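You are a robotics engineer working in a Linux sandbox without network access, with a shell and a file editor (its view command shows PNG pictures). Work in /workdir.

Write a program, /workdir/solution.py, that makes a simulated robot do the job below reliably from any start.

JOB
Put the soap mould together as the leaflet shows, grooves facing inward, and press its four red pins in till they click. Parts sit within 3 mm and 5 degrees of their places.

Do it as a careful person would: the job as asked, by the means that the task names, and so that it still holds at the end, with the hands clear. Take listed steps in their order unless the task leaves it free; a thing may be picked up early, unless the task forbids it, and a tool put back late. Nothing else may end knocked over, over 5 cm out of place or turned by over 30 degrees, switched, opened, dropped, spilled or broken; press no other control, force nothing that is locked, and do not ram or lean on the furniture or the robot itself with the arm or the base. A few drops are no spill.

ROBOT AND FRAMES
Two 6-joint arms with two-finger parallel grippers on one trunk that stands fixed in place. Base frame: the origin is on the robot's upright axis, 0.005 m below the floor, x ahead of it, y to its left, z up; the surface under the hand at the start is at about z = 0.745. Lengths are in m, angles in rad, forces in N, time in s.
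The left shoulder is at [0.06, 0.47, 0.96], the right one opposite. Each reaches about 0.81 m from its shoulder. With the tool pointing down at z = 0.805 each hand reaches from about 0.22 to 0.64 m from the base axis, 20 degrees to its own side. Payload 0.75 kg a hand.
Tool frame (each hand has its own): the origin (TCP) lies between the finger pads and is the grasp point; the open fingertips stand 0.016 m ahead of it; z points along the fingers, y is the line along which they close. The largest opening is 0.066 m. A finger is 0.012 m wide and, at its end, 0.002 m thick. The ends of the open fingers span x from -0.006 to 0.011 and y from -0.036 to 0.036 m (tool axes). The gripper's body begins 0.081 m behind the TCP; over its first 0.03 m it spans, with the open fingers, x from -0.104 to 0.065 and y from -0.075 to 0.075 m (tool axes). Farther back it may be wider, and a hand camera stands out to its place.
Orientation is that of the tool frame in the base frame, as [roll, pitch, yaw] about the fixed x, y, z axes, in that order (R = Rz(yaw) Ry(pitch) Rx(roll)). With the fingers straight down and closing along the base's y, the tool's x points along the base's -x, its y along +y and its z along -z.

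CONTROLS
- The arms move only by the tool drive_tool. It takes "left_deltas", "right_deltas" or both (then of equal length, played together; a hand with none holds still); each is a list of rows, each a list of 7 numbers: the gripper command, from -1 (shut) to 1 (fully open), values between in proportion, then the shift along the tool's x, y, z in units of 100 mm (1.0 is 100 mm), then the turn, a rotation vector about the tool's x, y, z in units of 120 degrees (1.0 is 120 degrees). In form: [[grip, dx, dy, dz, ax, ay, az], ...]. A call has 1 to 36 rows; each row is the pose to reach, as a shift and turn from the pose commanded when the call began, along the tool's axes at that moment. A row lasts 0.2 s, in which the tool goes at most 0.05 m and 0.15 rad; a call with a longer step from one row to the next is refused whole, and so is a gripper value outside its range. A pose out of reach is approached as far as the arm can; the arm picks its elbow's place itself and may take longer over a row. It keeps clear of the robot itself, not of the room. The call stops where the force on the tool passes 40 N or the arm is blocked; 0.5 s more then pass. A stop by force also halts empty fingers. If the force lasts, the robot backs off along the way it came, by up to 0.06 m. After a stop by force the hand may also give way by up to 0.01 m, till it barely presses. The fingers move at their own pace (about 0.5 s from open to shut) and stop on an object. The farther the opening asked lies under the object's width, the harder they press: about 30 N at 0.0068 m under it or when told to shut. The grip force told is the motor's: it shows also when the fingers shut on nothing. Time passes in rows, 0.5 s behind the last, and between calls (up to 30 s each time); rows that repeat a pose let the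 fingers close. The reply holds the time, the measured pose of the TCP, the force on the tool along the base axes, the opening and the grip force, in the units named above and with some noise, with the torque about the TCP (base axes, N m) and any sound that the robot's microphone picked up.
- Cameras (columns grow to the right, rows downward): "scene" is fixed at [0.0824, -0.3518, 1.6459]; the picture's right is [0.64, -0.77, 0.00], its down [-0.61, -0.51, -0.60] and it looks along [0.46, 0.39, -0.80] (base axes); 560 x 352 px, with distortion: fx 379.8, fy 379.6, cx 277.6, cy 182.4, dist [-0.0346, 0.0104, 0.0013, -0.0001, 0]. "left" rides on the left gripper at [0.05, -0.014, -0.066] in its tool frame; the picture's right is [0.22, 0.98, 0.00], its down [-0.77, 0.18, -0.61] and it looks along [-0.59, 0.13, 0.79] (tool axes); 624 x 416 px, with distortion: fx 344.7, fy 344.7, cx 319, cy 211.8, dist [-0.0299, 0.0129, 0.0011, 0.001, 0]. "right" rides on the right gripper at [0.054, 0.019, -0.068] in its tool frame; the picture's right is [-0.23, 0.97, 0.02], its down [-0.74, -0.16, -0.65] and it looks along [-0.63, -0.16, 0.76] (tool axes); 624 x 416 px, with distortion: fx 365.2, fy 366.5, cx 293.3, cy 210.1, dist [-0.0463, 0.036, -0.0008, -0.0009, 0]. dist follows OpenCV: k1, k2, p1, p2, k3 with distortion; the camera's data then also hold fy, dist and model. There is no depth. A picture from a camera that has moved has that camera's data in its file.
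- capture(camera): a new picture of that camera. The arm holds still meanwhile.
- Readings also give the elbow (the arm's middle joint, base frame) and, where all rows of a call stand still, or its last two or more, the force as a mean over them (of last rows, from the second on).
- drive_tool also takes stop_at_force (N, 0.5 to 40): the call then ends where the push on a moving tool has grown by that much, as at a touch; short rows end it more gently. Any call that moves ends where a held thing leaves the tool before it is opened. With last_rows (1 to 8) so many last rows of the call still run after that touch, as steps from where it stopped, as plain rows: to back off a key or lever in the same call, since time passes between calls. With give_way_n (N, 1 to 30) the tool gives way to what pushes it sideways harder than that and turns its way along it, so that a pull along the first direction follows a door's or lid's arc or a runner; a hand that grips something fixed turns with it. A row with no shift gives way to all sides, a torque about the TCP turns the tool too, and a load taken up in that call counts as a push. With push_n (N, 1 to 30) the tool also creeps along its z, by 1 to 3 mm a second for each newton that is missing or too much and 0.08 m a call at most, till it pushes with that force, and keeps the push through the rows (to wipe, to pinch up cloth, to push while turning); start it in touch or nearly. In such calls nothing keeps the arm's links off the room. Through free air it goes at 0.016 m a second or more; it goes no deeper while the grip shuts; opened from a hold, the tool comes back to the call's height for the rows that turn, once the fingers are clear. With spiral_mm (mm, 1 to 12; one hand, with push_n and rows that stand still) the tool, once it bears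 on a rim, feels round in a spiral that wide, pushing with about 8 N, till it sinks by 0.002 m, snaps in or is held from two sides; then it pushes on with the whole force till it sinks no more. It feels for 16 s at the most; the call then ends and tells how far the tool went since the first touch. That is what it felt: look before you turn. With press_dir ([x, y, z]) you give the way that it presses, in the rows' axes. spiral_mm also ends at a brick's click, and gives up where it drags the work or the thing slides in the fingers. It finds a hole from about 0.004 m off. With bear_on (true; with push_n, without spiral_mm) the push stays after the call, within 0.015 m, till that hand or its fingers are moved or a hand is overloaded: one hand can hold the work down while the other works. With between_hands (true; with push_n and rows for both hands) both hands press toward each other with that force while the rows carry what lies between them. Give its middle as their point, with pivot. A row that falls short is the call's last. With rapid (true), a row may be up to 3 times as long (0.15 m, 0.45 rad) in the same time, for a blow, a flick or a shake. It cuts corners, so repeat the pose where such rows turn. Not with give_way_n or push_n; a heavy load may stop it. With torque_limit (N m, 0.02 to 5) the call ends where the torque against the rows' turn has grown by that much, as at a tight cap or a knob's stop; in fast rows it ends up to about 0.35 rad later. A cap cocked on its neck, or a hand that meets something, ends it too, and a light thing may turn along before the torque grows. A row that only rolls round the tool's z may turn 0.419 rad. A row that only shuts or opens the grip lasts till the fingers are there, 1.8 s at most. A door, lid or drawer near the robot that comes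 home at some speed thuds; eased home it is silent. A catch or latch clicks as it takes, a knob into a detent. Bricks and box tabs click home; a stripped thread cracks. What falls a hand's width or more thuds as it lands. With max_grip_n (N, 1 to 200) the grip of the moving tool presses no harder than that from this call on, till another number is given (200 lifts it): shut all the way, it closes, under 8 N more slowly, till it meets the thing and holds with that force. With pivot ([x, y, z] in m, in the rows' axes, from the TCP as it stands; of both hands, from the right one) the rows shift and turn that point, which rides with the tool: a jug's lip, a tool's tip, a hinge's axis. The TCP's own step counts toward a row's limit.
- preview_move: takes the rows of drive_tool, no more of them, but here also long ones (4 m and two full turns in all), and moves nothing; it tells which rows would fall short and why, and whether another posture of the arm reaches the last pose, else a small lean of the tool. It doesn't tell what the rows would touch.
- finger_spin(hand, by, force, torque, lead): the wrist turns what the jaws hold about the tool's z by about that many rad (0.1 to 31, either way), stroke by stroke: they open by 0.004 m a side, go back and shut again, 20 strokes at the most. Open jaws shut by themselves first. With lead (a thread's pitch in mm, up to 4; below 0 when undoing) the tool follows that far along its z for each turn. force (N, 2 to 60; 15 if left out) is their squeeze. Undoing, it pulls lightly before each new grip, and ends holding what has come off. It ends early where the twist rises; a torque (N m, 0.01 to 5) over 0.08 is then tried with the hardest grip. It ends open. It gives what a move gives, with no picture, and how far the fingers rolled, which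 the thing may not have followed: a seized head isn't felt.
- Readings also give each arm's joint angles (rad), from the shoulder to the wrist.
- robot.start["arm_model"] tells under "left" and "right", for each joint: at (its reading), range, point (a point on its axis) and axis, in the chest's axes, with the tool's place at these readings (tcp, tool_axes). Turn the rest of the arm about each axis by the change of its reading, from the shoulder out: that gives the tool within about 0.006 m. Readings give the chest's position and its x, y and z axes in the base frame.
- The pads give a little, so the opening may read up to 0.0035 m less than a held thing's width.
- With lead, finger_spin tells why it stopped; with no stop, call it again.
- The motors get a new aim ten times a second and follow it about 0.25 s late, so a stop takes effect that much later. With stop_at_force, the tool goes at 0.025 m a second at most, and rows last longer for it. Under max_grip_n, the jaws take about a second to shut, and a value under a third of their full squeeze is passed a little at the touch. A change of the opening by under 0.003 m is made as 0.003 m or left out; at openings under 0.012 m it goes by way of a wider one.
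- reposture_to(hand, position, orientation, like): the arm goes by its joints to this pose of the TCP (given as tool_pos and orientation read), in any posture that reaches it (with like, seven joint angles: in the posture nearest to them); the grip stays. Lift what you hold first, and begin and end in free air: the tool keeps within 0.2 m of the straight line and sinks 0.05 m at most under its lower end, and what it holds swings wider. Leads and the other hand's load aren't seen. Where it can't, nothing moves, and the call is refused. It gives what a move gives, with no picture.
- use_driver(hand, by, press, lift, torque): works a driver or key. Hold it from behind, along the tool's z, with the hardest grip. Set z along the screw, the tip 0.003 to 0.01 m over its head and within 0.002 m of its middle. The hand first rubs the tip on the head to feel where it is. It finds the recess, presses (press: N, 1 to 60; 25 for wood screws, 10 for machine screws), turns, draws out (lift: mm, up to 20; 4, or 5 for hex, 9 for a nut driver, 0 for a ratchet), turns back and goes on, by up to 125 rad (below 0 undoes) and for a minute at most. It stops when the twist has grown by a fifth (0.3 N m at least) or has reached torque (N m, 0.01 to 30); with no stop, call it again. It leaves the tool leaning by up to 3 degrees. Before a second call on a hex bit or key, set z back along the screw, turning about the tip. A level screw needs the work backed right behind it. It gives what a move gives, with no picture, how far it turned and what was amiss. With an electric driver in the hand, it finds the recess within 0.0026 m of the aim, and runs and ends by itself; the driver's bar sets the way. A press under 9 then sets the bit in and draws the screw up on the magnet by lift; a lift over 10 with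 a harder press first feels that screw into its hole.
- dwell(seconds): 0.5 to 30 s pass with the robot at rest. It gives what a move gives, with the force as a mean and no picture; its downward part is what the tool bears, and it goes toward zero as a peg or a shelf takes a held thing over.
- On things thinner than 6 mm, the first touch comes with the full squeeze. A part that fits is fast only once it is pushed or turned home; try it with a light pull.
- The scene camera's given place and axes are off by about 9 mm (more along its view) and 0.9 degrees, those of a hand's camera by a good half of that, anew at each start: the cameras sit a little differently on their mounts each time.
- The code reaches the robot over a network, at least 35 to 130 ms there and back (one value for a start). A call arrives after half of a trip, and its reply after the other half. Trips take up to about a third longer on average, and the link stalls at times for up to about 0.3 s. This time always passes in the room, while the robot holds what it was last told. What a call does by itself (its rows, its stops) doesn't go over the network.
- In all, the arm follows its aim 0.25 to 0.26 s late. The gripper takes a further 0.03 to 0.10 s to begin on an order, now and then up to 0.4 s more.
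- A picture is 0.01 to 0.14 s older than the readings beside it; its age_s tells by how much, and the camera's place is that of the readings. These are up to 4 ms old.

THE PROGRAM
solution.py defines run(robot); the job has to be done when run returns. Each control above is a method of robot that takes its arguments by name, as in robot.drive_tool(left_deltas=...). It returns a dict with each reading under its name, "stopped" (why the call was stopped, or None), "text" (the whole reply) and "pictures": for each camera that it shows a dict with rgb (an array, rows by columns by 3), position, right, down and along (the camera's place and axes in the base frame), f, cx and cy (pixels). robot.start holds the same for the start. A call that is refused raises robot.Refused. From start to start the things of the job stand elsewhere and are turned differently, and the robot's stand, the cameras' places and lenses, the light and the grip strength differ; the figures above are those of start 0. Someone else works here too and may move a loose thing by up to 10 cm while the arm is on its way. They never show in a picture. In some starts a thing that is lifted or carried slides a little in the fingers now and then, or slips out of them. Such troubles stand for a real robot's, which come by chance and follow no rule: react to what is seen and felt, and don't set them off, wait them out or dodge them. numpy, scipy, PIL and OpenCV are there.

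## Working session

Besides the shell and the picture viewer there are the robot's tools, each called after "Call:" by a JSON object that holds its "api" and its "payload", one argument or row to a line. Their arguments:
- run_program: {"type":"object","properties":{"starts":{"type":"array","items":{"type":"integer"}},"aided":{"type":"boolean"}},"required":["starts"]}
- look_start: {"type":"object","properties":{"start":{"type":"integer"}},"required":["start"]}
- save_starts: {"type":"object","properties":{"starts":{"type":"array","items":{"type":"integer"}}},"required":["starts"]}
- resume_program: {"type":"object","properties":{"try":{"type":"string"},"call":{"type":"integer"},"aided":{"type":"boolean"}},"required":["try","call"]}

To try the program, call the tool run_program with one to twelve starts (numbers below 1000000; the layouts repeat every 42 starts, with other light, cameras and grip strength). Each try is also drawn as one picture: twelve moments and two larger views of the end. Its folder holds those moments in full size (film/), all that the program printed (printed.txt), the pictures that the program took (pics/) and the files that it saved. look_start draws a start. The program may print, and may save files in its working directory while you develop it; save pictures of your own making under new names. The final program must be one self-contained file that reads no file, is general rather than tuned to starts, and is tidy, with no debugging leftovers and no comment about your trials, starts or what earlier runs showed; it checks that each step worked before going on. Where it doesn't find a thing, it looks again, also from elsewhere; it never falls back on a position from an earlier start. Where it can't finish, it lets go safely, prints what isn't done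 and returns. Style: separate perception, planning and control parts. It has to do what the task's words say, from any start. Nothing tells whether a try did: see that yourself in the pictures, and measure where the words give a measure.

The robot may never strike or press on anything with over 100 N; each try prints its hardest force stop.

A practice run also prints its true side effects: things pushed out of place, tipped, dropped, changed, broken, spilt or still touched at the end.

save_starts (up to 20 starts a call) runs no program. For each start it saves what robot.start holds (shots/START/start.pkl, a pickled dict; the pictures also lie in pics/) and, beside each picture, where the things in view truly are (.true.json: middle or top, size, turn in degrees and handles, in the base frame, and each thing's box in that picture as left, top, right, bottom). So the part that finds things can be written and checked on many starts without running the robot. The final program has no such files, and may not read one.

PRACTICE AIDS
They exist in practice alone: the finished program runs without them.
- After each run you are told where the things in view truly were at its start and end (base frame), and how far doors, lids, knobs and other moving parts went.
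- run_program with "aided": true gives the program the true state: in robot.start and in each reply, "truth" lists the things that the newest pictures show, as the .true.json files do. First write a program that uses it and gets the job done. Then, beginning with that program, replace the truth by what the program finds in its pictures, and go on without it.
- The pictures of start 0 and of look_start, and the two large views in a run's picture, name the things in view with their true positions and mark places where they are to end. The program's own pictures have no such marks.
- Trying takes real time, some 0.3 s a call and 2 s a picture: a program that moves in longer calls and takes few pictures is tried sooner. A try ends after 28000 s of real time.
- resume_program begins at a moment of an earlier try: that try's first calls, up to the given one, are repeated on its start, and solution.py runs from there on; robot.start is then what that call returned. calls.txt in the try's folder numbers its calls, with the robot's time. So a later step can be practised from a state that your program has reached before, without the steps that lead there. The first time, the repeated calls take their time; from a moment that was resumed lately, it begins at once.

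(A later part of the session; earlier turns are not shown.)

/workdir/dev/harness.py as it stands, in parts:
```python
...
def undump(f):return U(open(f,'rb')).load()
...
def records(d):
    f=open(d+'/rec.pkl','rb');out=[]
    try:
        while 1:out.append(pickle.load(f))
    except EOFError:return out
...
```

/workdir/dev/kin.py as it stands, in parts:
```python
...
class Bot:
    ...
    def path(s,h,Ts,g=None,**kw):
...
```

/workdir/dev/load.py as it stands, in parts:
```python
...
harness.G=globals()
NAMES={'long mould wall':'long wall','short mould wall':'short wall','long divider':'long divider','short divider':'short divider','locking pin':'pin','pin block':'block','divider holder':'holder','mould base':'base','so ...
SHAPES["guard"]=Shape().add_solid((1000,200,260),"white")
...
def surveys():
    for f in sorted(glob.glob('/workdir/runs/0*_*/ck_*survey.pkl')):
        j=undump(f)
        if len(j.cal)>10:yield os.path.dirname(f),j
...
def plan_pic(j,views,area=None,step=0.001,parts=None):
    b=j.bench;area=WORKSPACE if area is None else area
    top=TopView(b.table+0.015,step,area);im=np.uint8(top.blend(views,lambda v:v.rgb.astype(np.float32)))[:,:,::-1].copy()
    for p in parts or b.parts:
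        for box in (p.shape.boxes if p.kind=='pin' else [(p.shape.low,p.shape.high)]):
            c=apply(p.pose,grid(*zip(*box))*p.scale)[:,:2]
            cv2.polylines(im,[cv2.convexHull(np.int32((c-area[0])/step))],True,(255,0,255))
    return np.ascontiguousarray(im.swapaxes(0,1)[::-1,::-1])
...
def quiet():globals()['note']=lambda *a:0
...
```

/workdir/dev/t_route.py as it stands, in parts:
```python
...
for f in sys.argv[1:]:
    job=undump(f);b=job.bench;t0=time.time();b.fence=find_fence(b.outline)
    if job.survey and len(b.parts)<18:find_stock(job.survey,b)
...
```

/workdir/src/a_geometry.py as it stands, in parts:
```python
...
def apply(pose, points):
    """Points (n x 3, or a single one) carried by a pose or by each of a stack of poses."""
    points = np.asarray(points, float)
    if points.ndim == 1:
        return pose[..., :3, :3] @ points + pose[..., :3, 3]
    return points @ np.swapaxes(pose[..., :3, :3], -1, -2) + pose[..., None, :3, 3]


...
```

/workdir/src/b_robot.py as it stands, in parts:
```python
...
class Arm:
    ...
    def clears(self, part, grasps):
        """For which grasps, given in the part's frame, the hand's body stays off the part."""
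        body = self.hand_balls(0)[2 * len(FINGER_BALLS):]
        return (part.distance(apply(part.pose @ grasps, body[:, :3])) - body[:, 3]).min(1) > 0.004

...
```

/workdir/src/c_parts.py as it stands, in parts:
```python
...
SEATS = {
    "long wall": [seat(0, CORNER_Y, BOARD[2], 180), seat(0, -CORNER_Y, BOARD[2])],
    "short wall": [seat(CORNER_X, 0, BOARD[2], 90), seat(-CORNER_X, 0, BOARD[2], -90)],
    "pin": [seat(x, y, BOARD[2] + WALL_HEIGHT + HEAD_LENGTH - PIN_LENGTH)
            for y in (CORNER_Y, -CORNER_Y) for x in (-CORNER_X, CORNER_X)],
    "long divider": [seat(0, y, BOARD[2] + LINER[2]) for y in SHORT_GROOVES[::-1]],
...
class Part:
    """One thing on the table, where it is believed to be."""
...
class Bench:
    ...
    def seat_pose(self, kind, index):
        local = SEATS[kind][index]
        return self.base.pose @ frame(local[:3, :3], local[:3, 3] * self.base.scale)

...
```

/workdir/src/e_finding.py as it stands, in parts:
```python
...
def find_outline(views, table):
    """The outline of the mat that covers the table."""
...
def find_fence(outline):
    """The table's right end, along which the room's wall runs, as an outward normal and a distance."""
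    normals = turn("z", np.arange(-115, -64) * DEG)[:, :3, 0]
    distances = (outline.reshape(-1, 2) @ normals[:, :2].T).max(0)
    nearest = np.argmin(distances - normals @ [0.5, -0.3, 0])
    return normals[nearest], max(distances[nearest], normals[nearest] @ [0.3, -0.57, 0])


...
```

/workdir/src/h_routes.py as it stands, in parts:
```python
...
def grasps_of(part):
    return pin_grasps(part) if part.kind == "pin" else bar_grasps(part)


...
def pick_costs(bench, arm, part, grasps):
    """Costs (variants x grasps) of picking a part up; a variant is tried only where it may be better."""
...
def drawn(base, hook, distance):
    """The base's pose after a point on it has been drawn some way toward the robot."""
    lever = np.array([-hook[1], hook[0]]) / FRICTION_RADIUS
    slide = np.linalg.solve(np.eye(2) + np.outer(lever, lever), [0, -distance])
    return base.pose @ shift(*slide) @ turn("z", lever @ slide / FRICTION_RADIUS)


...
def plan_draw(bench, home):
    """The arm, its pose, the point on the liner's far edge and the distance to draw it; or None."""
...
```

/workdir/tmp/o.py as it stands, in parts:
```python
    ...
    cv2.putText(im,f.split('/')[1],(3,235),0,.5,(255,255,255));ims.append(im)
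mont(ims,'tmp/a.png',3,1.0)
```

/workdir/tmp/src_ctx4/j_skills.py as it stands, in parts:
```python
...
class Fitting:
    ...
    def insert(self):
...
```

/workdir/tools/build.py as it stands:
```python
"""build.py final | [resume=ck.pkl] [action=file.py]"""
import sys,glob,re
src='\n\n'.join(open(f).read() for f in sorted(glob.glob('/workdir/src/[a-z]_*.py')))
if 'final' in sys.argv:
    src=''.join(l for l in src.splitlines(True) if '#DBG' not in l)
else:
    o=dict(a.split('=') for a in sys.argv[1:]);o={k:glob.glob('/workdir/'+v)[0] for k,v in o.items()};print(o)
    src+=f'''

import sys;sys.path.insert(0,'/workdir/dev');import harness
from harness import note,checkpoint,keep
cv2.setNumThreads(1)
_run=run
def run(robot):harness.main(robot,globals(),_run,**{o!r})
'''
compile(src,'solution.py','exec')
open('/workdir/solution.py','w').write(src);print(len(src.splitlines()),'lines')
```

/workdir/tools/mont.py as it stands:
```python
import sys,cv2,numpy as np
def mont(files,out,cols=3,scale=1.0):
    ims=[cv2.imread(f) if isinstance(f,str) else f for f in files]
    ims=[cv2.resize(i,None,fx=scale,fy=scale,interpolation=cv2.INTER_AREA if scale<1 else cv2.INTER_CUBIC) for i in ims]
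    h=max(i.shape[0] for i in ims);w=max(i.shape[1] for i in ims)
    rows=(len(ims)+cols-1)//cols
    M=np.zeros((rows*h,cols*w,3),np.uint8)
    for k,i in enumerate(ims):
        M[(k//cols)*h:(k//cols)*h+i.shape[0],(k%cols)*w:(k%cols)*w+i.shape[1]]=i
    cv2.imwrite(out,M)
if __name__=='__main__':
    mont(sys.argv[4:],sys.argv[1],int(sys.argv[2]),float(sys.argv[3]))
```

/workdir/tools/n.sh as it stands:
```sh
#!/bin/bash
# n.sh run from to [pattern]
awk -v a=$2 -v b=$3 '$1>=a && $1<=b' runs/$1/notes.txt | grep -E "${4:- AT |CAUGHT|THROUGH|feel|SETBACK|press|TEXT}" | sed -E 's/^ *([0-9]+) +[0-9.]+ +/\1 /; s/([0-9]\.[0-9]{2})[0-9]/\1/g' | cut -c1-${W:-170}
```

```bash
cd /workdir && export OPENBLAS_NUM_THREADS=1; cat tmp/surveys.txt | head -6; ls runs/*/found.pkl | tr '\n' ' '; (ls runs/*/found.pkl; ls runs/020_*/ck_*survey.pkl) | awk -F'[/]' '{split($2,a,"start"); f[a[2]]=$0} END{for(k in f)print f[k]}' | sort > tmp/surveys.txt;  sed -i 's/t0=time.time();b.fence/t0=time.time();b.outline=find_outline(job.survey,b.table);b.fence/' dev/t_route.py; (python dev/t_route.py $(sed -n '1~2p' tmp/surveys.txt) & python dev/t_route.py $(sed -n '2~2p' tmp/surveys.txt); wait) > tmp/route.txt 2>&1 &
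sleep 570; cat /workdir/tmp/route.txt
```

```text
runs/011_start16/ck_0077_survey.pkl
runs/011_start18/ck_0077_survey.pkl
runs/011_start6/ck_0080_survey.pkl
runs/014_start1/ck_0079_survey.pkl
runs/014_start11/ck_0080_survey.pkl
runs/020_start0/ck_0110_survey.pkl
runs/011_start10/found.pkl runs/011_start11/found.pkl runs/011_start13/found.pkl runs/011_start16/found.pkl runs/011_start18/found.pkl runs/011_start2/found.pkl runs/011_start6/found.pkl runs/011_start9/found.pkl runs/012_start0/found.pkl runs/012_start12/found.pkl runs/012_start7/found.pkl runs/013_start1/found.pkl runs/013_start3/found.pkl runs/014_start1/found.pkl runs/014_start10/found.pkl runs/014_start11/found.pkl runs/014_start12/found.pkl runs/014_start2/found.pkl runs/014_start7/found.pkl start16 18 38s | lw 2L0 0L1| sw 0L1 6L>0| pp 0R3 0R1 2L0 5L2| ld 6R>0 2R1| sd 1R2 1R3 7R>1 8R>0
start18 18 39s | lw 3L0 0L1| sw 0L1 6L>0| pp 2R2 1R1 2R3 3L0| ld 6R>0 4R1| sd 2R2 2R3 6R>1 6R>0
start1 18 39s | lw 9L>0 0L1| sw 7L1 11L_ 5L>0| pp 0L0 1R3 1R1 6L2| ld 4R0 2R1| sd 2R2 2R3 8R>1 9R>0
start6 17 41s | lw 5L0 0L1| sw 0L1 5L>0| pp 1R3 1L2 6L>1 !! there is no way to put in a pin
start11 18 36s | lw 5L0 0L1| sw 0L1 5L>0| pp 1L0 1R2 2R3 4R1| ld 6R1 7R>0| sd 1R2 1R3 8R>1 8R>0
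start0 18 44s | lw 11L>0 0L1| sw 1L1 6L>0| pp 1L0 1R3 5R>2 8L>1| ld 3R0 1R1| sd 1R3 3R2 6R>0 7R>1
start10 18 49s | lw 0L0 0L1| sw 0L1 1L0| pp 0L0 7L_ 0L2 6L_ 0L1 10L>3| ld 6R>0 4R1| sd 3R3 7R>0 7R>1 7R>2
start12 18 44s | lw 6L>0 0L1| sw 0L1 7L>0| pp 6L>1 6R>2 6R>3 13R_ 1R0| ld 1R0 0R1| sd 0R2 0R3 2R1 6R>0
start14 18 46s | lw 3L0 0L1| sw 0L1 3L0| pp 1L0 1R3 1R1 7L2| ld 6R>1 !! there is no way to put in a long divider
start13 18 49s | lw 8L>0 1L1| sw 1L1 7L>0| pp 1L0 1R1 5L>3 7R>2| ld 3R0 1R1| sd 1R3 3R2 6R>1 6R>0
start2 18 46s | lw 0L0 0L1| sw 0L1 5L>0| pp 1R2 1R1 4L0 7L>3| ld 6R>0 2R1| sd 1R3 2R2 6R>0 6R>1
start3 18 61s | lw 8L_ 2L0 0L1| sw 0L1 5L>0| pp 0L0 1L2 2R1 2R3| ld 7R>0 6R>1| sd 1R2 1R3 8R>0 12R>>1
start4 18 40s | lw 7L>0 0L1| sw 2L1 5L>0| pp 0L0 1R1 1R2 12R3| ld 1R0 1R1| sd 1R3 2R2 7R>1 7R>0
start5 18 60s | lw 7L>0 0L1| sw 0L1 5L>0| pp 3L0 3R2 4R1 9R3| ld 1R0 1R1| sd 1R2 1R3 6R>1 6R>0
start7 18 43s | lw 2L0 0L1| sw 0L1 3L0| pp 1R1 2L0 6L>3 12R>2| ld 2R0 1R1| sd 1R3 2R2 6R>0 6R>1
start8 18 38s | lw 1L0 0L1| sw 0L1 2L0| pp 0R1 1R3 2L0 6R>2| ld 2R0 1R1| sd 2R3 3R2 6R>1 6R>0
start9 18 44s | lw 7L>0 1L1| sw 0L1 5L>0| pp 0R1 2L0 4L2 6L>3| ld 3R0 1R1| sd 1R2 1R3 8R>1 8R>0
```

```bash
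cd /workdir && python tools/build.py resume=runs/022_start10/ck_0686_step7.pkl; sed -n '686p' runs/022_start10/calls.txt | cut -c1-100
```

```text
{'resume': '/workdir/runs/022_start10/ck_0686_step7.pkl'}
2565 lines
686 735.2 s drive_tool
```

Call:
{"api": "resume_program", "payload": {
  "try": "022_start10",
  "call": 686,
  "aided": true
}}

```text
start 10: the program ran to its end; ended at 904 s after 97 calls; force stops 1, the hardest at 49 N; side effects: sm pin0 on the floor; sm pin2 on the floor; picture: runs/023_start10/film.png
truly, at the start (base frame, m): long mould wall middle [0.418, 0.32, 0.771], turned 5.0 degrees; short mould wall middle [0.35, 0.467, 0.771], turned -177.0 degrees; long mould wall middle [0.364, 0.582, 0.771], turned 0.0 degrees; short mould wall middle [0.456, 0.412, 0.771], turned 36.0 degrees; long divider middle [0.474, -0.067, 0.778], turned -165.0 degrees; long divider middle [0.482, -0.096, 0.778], turned -165.0 degrees; short divider middle [0.489, -0.124, 0.778], turned -165.0 degrees; short divider middle [0.496, -0.152, 0.778], turned -165.0 degrees; short divider middle [0.504, -0.18, 0.778], turned -165.0 degrees; short divider middle [0.511, -0.208, 0.778], turned 15.0 degrees; locking pin middle [0.238, 0.296, 0.757], turned 56.0 degrees; locking pin middle [0.284, 0.202, 0.757], turned 142.0 degrees; locking pin middle [0.284, 0.26, 0.757], turned 68.0 degrees; locking pin middle [0.269, 0.362, 0.757], turned 167.0 degrees; divider holder middle [0.493, -0.138, 0.76], turned -75.0 degrees; pin block middle [0.287, 0.1, 0.766], turned -80.0 degrees
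truly, at the end (base frame, m): long mould wall middle [0.367, 0.115, 0.789], turned -80.0 degrees; short mould wall middle [0.47, 0.015, 0.789], turned 10.0 degrees; long mould wall middle [0.531, 0.143, 0.789], turned 100.0 degrees; short mould wall middle [0.429, 0.242, 0.789], turned -170.0 degrees; long divider middle [0.474, -0.067, 0.778], turned -165.0 degrees; long divider middle [0.482, -0.096, 0.778], turned -165.0 degrees; short divider middle [0.489, -0.124, 0.778], turned -165.0 degrees; short divider middle [0.496, -0.152, 0.778], turned -165.0 degrees; short divider middle [0.504, -0.18, 0.778], turned -165.0 degrees; short divider middle [0.511, -0.208, 0.778], turned 15.0 degrees; locking pin middle [0.286, 0.204, 0.757], turned 71.0 degrees; locking pin middle [0.347, 0.228, 0.793], turned 25.0 degrees; pin block middle [0.286, 0.105, 0.766], turned -80.0 degrees; mould base middle [0.449, 0.129, 0.761], turned -80.0 degrees; divider holder middle [0.493, -0.138, 0.76], turned -75.0 degrees
Setback: the left arm was stopped on its way
Setback: the left hand met something
Setback: the left arm finds no free way
```

```bash
cd /workdir; W=150 tools/n.sh 023_start10 488 2900 "ROUTE|CAUGHT|THROUGH|SETBACK|TEXT|PLACED|END|CRASH|grip"
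```

```text
686 ROUTE 20.6 pin pick L h23 a100d at [284.8 201.0]
687 SETBACK the left arm was stopped on its way
717 ROUTE 21.9 pin pick L h22 a85d at [285.0 202.1]
723 SETBACK the left hand met something
780 ROUTE 22.7 pin pick L h23 a100d at [286.1 204.2]
783 SETBACK the left arm finds no free way
783 END cpu 37.33 real 190.78
```

```bash
cd /workdir && grep -E "^ *(686|534|489) " runs/022_start10/notes.txt | cut -c1-80; sed -n '487,490p;534p;685,687p' runs/022_start10/calls.txt; tail -1 runs/022_start10/calls.txt; head -5 runs/023_start10/notes.txt | cut -c1-150; head -20 runs/023_start10/printed.txt | cut -c1-200; python - <<'EOF'
import sys;sys.path.insert(0,'dev')
from load import *
a=[r for r in records('runs/022_start10') if r[0]==686][0][3];b=records('runs/023_start10')[0][3]
for k in ('time','left_tool_pos','right_tool_pos'):print(k,a[k],b[k])
a=[r for r in records('runs/020_start10') if r[0]<=488 and r[1]!='capture'][-1][3];b=records('runs/022_start10')[0][3]
for k in ('time','left_tool_pos','right_tool_pos'):print(k,a[k],b.get(k))
EOF
```

```text
 489  481.7  watcher 0.754 0.722 [-124.2 -71.6 36.2]
 534  526.5 CHECKPOINT step5
 534  526.5 ROUTE 5.6 pin>3 L h23 a100u > R h57 a25u
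 686  735.2 CHECKPOINT step7
 686  735.2 ROUTE 12.0 pin>0 L h59 a60d
487 479.0 s capture
488 479.1 s capture
489 481.7 s drive_tool
490 483.2 s drive_tool
534 526.5 s drive_tool
685 733.4 s drive_tool
686 735.2 s drive_tool
687 738.5 s drive_tool
814 929.7 s drive_tool
 686    0.0 RESUME /workdir/runs/022_start10/ck_0686_step7.pkl
 686    0.0  costs [20.6]
 686    0.0 ROUTE 20.6 pin pick L h23 a100d at [284.8 201.0]
 687  737.1 SETBACK the left arm was stopped on its way
 687  737.1 CHECKPOINT setback
Setback: the left arm was stopped on its way
Setback: the left hand met something
Setback: the left arm finds no free way
time 735.2 733.2
left_tool_pos [0.5549, 0.0268, 0.9355] [0.3141, 0.0773, 0.8877]
right_tool_pos [0.5298, -0.0292, 0.8731] [0.531, -0.0321, 0.8818]
time 478.9 479.1
left_tool_pos [0.3491, 0.2322, 0.8869] [0.3492, 0.2321, 0.8869]
right_tool_pos [0.3486, 0.1759, 0.8793] [0.3487, 0.1759, 0.8793]
```

```bash
cd /workdir && export OPENBLAS_NUM_THREADS=1; cat > tmp/s.py <<'EOF'
import sys;sys.path.insert(0,'dev')
from load import *
quiet();ims=[]
for f in open('tmp/surveys.txt').read().split():
    job=undump(f);b=job.bench;b.outline=find_outline(job.survey,b.table);b.fence=find_fence(b.outline)
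    home=b.base.pose
    def costs():
        o=[]
        for p in pins:
            g=grasps_of(p)
            o.append(min((pick_costs(b,a,p,g[a.clears(p,g.poses)]).min(0)).min() for a in b.arms))
        return np.array(o)
    pins=[p for p in b.parts if p.kind=='pin'];c0=costs()
    for _ in range(3):
        p=plan_draw(b,home)
        if p:b.base.pose=drawn(b.base,p[2],p[3])
    for kind in('long wall','short wall','pin'):
        for i in range(len(SEATS[kind])):
            w=Part(kind,b.seat_pose(kind,i),b.base.scale);w.seat=i;b.parts.append(w)
    c1=costs();print(f.split('/')[1],c0.round(1),c1.round(1))
    if c1.max()>4.5 or len(pins)<4:
        c=apply(b.base.pose,[0,-.15,0])[:2];im=plan_pic(job,job.survey,np.array([c-[.12,.28],c+[.12,.28]]),.0014);cv2.putText(im,f.split('/')[1],(3,12),0,.5,(255,255,255));ims.append(im[:170,:398])
mont(ims,'tmp/a.png',3,1.0)
EOF
python tmp/s.py
```

```text
011_start16 [0. 0. 0. 0.] [0. 0. 0. 0.]
011_start18 [0. 0. 0. 0.] [0. 0. 0. 0.]
011_start6 [0.4 0.  0. ] [0.4 0.  0. ]
014_start1 [0. 0. 0. 0.] [0. 0. 0. 0.]
014_start11 [0. 0. 0. 0.] [0.5 0.  0.  0. ]
020_start0 [0.  0.  1.5 0. ] [0.  0.  2.4 0. ]
020_start10 [2.  0.3 0.1 0. ] [4.6 0.3 0.1 0.1]
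020_start12 [0.1 0.  0.  5.4] [0.1 0.5 0.  6.7]
020_start13 [0.  0.1 1.3 0. ] [0.  0.1 1.3 0. ]
020_start14 [0. 0. 0. 0.] [0.  0.2 0.  0. ]
020_start2 [3.3 0.  0.  1.7] [4.9 0.  0.  1.7]
020_start3 [0.  1.7 2.1 0. ] [0.  1.7 2.5 0. ]
020_start4 [0.  0.  7.6 0. ] [0.  0.4 9.  0. ]
020_start5 [0.  6.3 0.  0. ] [0.  6.3 0.  0. ]
020_start7 [0.  0.  0.  5.9] [0. 0. 0. 6.]
020_start8 [0. 0. 0. 0.] [0.  0.  0.  0.1]
020_start9 [0.  0.  2.1 0. ] [0.  0.  2.1 0. ]
```

View /workdir/tmp/a.png

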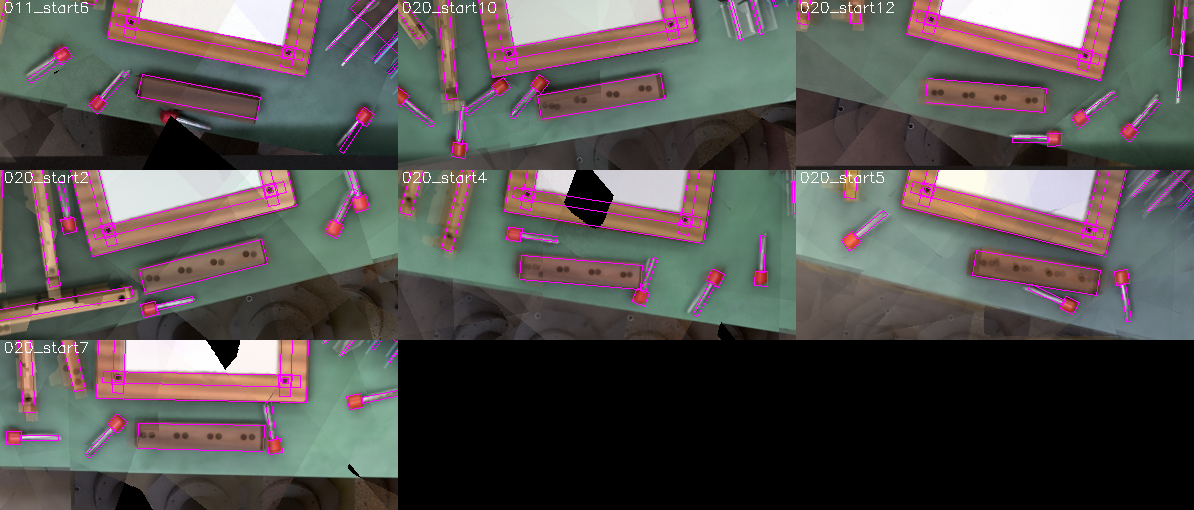

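```bash
cd /workdir && wc -l src/*.py && cat src/i_driver.py
```

```text
   112 src/a_geometry.py
   127 src/b_robot.py
   313 src/c_parts.py
   291 src/d_vision.py
   333 src/e_finding.py
   143 src/f_tracking.py
   171 src/g_planning.py
   373 src/h_routes.py
   217 src/i_driver.py
   312 src/j_skills.py
   146 src/k_job.py
  2538 total
# ==================================================================================================
# Control: driving the soft arms. A joint moves only once its command leads it by more than its
# play. Pure shifts are carried out precisely; turns are not, and very small ones are left out.
# ==================================================================================================

ROW_SHIFT, ROW_TURN = 0.1, 120 * DEG  # the units of drive_tool
LEAST_TURN = 0.011
FREE_PACE, LOADED_PACE, SLOW_PACE = (0.042, 0.13), (0.036, 0.12), (0.012, 0.06)  # most in one row
JOINT_GRAIN = np.array([0.6, 0.8, 1.0, 1.2, 1.2, 1.2]) * 1e-3  # the least motion that shows
SAG = np.array([0, -10, 5, 2, -5, 0]) * 1e-3  # the lead that bears the arm's weight
PLAY = np.array([4.2, 27.5, 6.3, 2.3, 2.3, 3.0]) * 1e-3  # the shoulder's is per metre of reach
STIFFNESS = np.array([90, 290, 200, 55, 75, 40])  # N m per rad
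EASE = np.array([0.6, 0.85, 0.5, 0, 0, 0])  # the share of its play by which an idle joint may be led
DOUBT = 0.006  # how far the record of a joint's command may be out
DRAG_DOWN, WALL_WEIGHT = 2.3, 0.9  # N, as they show at the wrist


def read_joints(reading, side):
    """Joint angles that agree with the tool's reading and, where that is coarse, with their own."""
    tcp = frame(Rotation.from_euler("xyz", reading[f"{side}_orientation"]).as_matrix(),
                np.subtract(reading[f"{side}_tool_pos"], SHOULDER[side]))
    joints = solve_joints(tcp)
    misfit = np.copysign(np.delete(reading[f"{side}_joint angles"], 2), joints) - joints
    slopes = (solve_joints(nudge(tcp, 1e-6 * np.eye(6)[3:])) - joints) / 1e-6
    return joints + np.linalg.solve(slopes @ slopes.T + np.eye(3), slopes @ misfit) @ slopes


def play(joints):
    return PLAY * [1, length(link_frames(joints)[3][:2, 3]), 1, 1, 1, 1]


class Driver:
    """Turns joint paths into rows for drive_tool, and keeps the arms' models up to date."""

    def __init__(self, robot):
        self.robot, self.arms = robot, []
        for side in SIDES:
            tool = shift(*SHOULDER[side]) @ link_frames(read_joints(robot.start, side))[-1]
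            picture = robot.capture(camera=side)["pictures"][side]
            self.arms.append(Arm(side, inverse(tool) @ camera_pose(picture), picture))
        self.push, self.clicks = {}, 0
        self.take_in(robot.start)
        self.command = {arm: arm.joints - SAG for arm in self.arms}
        self.jaws = {arm: FULL_OPENING for arm in self.arms}
        self.drift = {}  # by how much the record has been amended, for an arm that is hemmed in

    def take_in(self, reading):
        self.reading = {key: value for key, value in reading.items() if key != "pictures"}  #DBG
        self.clicks += any(sound in reading.get("text", "") for sound in ("snap", "click"))
        for arm in self.arms:
            arm.joints, arm.opening = read_joints(reading, arm.side), reading[f"{arm.side}_opening"]
            wrist = apply(arm.tool(), [0, 0, -WRIST_TO_TCP])
            wrench = np.r_[reading[f"{arm.side}_ft_force"], reading[f"{arm.side}_wrist_torque"]]
            torque = -arm.jacobian(wrist)[:, 1] @ wrench
            self.push[arm] = torque / length(wrist[:2] - arm.mount[:2, 3]) - DRAG_DOWN
            if arm.load:
                arm.load.pose = arm.tool() @ arm.hold
                self.push[arm] += WALL_WEIGHT * ("wall" in arm.load.kind)

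    def capture(self, arm=None):
        name = arm.side if arm else "scene"
        return View(self.robot.capture(camera=name)["pictures"][name], self.arms, arm)

    def send(self, arm, commands, **options):
        """Plays joint commands, one to a row; tells whether all of them ran."""
        start, stopped = arm.joints, False
        for first in range(0, len(commands), 36):
            origin = link_frames(self.command[arm] + SAG)[-1]
            poses = link_frames(np.array(commands[first:first + 36]) + SAG)[-1]
            rows = offset(inverse(origin) @ poses, np.eye(4))
            for row, previous in zip(rows, [np.zeros(6), *rows]):
                if length(row[3:] - previous[3:]) < LEAST_TURN:
                    row[3:] = previous[3:]
            grip = np.full(len(rows), np.clip(2 * self.jaws[arm] / FULL_OPENING - 1, -1, 1))
            deltas = np.c_[grip, rows[:, :3] / ROW_SHIFT, rows[:, 3:] / ROW_TURN]
            reply = self.robot.drive_tool(**{f"{arm.side}_deltas": deltas.tolist()}, **options)
            self.take_in(reply)
            self.command[arm] = solve_joints(origin @ nudge(np.eye(4), rows[-1])) - SAG
            if stopped := bool(reply["stopped"]):
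                break
        if stopped:
            self.command[arm] = arm.joints - SAG
        elif self.push[arm] < 1.5:
            self.reckon_command(arm, start, [*commands[:-1], self.command[arm]])
        for hand in self.arms:
            if hand.load and hand.opening < EMPTY_OPENING:
                raise Setback(f"the {hand.load.kind} slipped out of the {hand.side} hand")
        return not stopped

    def reckon_command(self, arm, start, commands):
        """Renews the record of the command from where the joints are and which way they came."""
        expected, width, motion = start, play(arm.joints), arm.joints - start
        for command in commands:
            expected = np.clip(expected, command - width, command + width)
        unforeseen = (expected == start) & (np.abs(motion) > 2.5 * JOINT_GRAIN)
        lead = np.where(unforeseen, np.sign(motion) * width, commands[-1] - expected)
        amendment = arm.joints + lead - commands[-1]
        if arm in self.drift:
            amendment = np.clip(self.drift[arm] + amendment, -DOUBT, DOUBT) - self.drift[arm]
            self.drift[arm] += amendment
        self.command[arm] = commands[-1] + amendment

    def hem_in(self, arm, hemmed=True):
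        """Notes whether the tool may be held back by what it touches, so that trims don't wind it up."""
        if hemmed:
            self.drift.setdefault(arm, np.zeros(6))
        else:
            self.drift.pop(arm, None)

    def rows(self, arm, commands, pace):
        """Thins a path of joint commands out to as few rows as the pace allows."""
        commands = joint_path([self.command[arm], *commands], 0.008)
        poses = link_frames(commands)[-1]
        steps = offset(poses[1:], poses[:-1])
        time = np.r_[0, np.cumsum((length(steps.reshape(-1, 2, 3)) / pace).max(1))]
        count = int(time[-1]) + 1
        return [*commands[np.searchsorted(time, np.arange(1, count) * time[-1] / count)], commands[-1]]

    def transit(self, arm, way):
        self.hem_in(arm, False)
        rows = self.rows(arm, way[1:], LOADED_PACE if arm.load else FREE_PACE)
        if not self.send(arm, rows + rows[-1:]) or travel(arm.joints, way[-1]) > 0.25:
            raise Setback(f"the {arm.side} arm was stopped on its way")

    def glide(self, arm, goal, pace=SLOW_PACE, **options):
        """Takes up the joints' play, then moves the tool along a straight line."""
        twist = offset(goal, arm.tool())
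        count = int(max(length(twist[:3]) / pace[0], length(twist[3:]) / pace[1])) + 1
        path = arm.solve(nudge(arm.tool(), np.linspace(0, twist, count + 1)))
        if joint_margin(path).min() < min(joint_margin(arm.joints) - 0.02, -0.08):
            raise Setback(f"the {arm.side} arm cannot reach that far")
        commands, reached = [self.command[arm]], arm.joints
        for joints in path[1:]:
            moving = np.abs(joints - reached) > JOINT_GRAIN
            lead = np.sign(joints - reached) * play(joints)
            for aim in (reached, joints) if len(commands) == 1 else (joints,):
                commands.append(np.where(moving, aim + lead, commands[-1]))
            reached = np.where(moving, joints, reached)
        return self.send(arm, joint_path(commands, 0.14)[1:], **options)

    def best_shift(self, arm, slopes, wanted, guess):
        """The pure shift of the command that does most of what is wanted, and what it leaves undone."""
        joints_per_shift = np.linalg.inv(arm.jacobian(arm.tool()[:3, 3]))[:, :3]
        widths = np.outer((0.8, 1.15), play(arm.joints))[:, None]
        slack = np.clip(self.command[arm] - arm.joints, -play(arm.joints), play(arm.joints))
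        present = self.command[arm] - arm.joints + slack * (widths / play(arm.joints) - 1)
        for reach, step in ((0.008, 0.0008), (0.0012, 0.0002)):
            shifts = guess + grid(*[span(reach, step)] * 3)
            leads = present + shifts @ joints_per_shift.T
            left = wanted - (leads - np.clip(leads, -widths, widths)) @ slopes.T
            shrug = np.maximum(widths - leads, 0)[0, :, 1]  # the shoulder is best kept ready to sink
            best = np.argmin((left ** 2).sum(2).mean(0) + length(shifts) / 0.04 + shrug / 0.012)
            guess = shifts[best]
        return guess, left[:, best].mean(0)

    def best_command(self, arm, slopes, wanted):
        """The command that does what is wanted with the fewest joints, reversed as little as may be."""
        present, width, options = self.command[arm] - arm.joints, play(arm.joints), []
        for used in grid(*[(0, 1)] * 6):
            columns = slopes * used
            change = np.linalg.solve(columns.T @ columns + np.eye(6) / 0.1 ** 2, columns.T @ wanted)
            scatter = 0.3 * JOINT_GRAIN ** 2 + (0.08 * (np.sign(change) * width - present)) ** 2
            cost = np.sum((columns @ change - wanted) ** 2) + (columns ** 2 @ scatter).sum()
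            options.append((cost, change))
        change = min(options, key=lambda option: option[0])[1]
        at_ease = np.clip(present, -EASE * width, EASE * width)
        return arm.joints + np.where(change != 0, change + np.sign(change) * width, at_ease)

    def trim(self, arm, points, misses, weights, may_turn=True):
        """Makes up small misses of points that ride with the tool, if it can by a pure shift."""
        slopes = np.vstack([weight @ arm.jacobian(point)[:3] for point, weight in zip(points, weights)])
        wanted = (weights @ misses[..., None]).ravel()
        step, left = self.best_shift(arm, slopes, wanted, misses.mean(0))
        if not may_turn or np.abs(left).max() < 0.9:
            note("   shift", step / MM, left)  #DBG
            return self.shift_by(arm, step)
        command = self.best_command(arm, slopes, wanted)
        poses = link_frames(np.array([self.command[arm], command]))[-1]
        rows = self.rows(arm, [command], FREE_PACE)
        if length(offset(*poses)[3:]) < 1.5 * LEAST_TURN:  # so go by a detour within the shoulder's play
            detour = 1.5 * np.copysign(play(arm.joints), arm.joints - command) * np.eye(6)[1]
            rows = [command + detour, command]
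        note("   turn", (command - self.command[arm]) * 1e3, len(rows))  #DBG
        return self.send(arm, rows)

    def shift_by(self, arm, step):
        steps = np.linspace(0, step, int(length(step) / 0.005) + 2)[1:]
        pose = link_frames(self.command[arm] + SAG)[-1]
        return self.send(arm, solve_joints(shift(*steps.T) @ pose) - SAG)

    def settle(self, arm, goal, marks, tolerances, riding=np.eye(4), tries=5):
        """Trims a frame that rides with the tool to a goal, till its marks are within tolerances."""
        weights = goal[:3, :3].T / np.array(tolerances)[..., None]
        for attempt in range(tries + 1):
            points, patience = apply(arm.tool() @ riding, marks), 1 + 0.5 * attempt / max(tries, 1)
            misses = apply(goal, marks) - points
            note("  settle", misses[:2] @ goal[:3, :3] / MM, self.push[arm])  #DBG
            if np.abs(weights @ misses[..., None]).max() < patience:
                return True
            if attempt < tries:
                self.trim(arm, points, misses, weights / patience)
        return False

    def press(self, arm, point, aim, force):
        """Shifts a point that rides with the tool to an aim, where it is to bear down with a force."""
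        slopes = arm.jacobian(point)[:3]
        bend = -force * slopes[2] / STIFFNESS
        lead = bend + np.clip(bend / 0.004, -1, 1) * play(arm.joints)
        return self.shift_by(arm, aim - point + slopes @ (arm.joints + lead - self.command[arm]))

    def drag(self, arm, goal):
        """Commands a pose, however far the tool trails it."""
        return self.send(arm, self.rows(arm, [arm.solve(goal)], (0.003, 0.02)))

    def set_jaws(self, arm, opening, rows=2):
        self.jaws[arm] = opening
        self.send(arm, [self.command[arm]] * rows)
```

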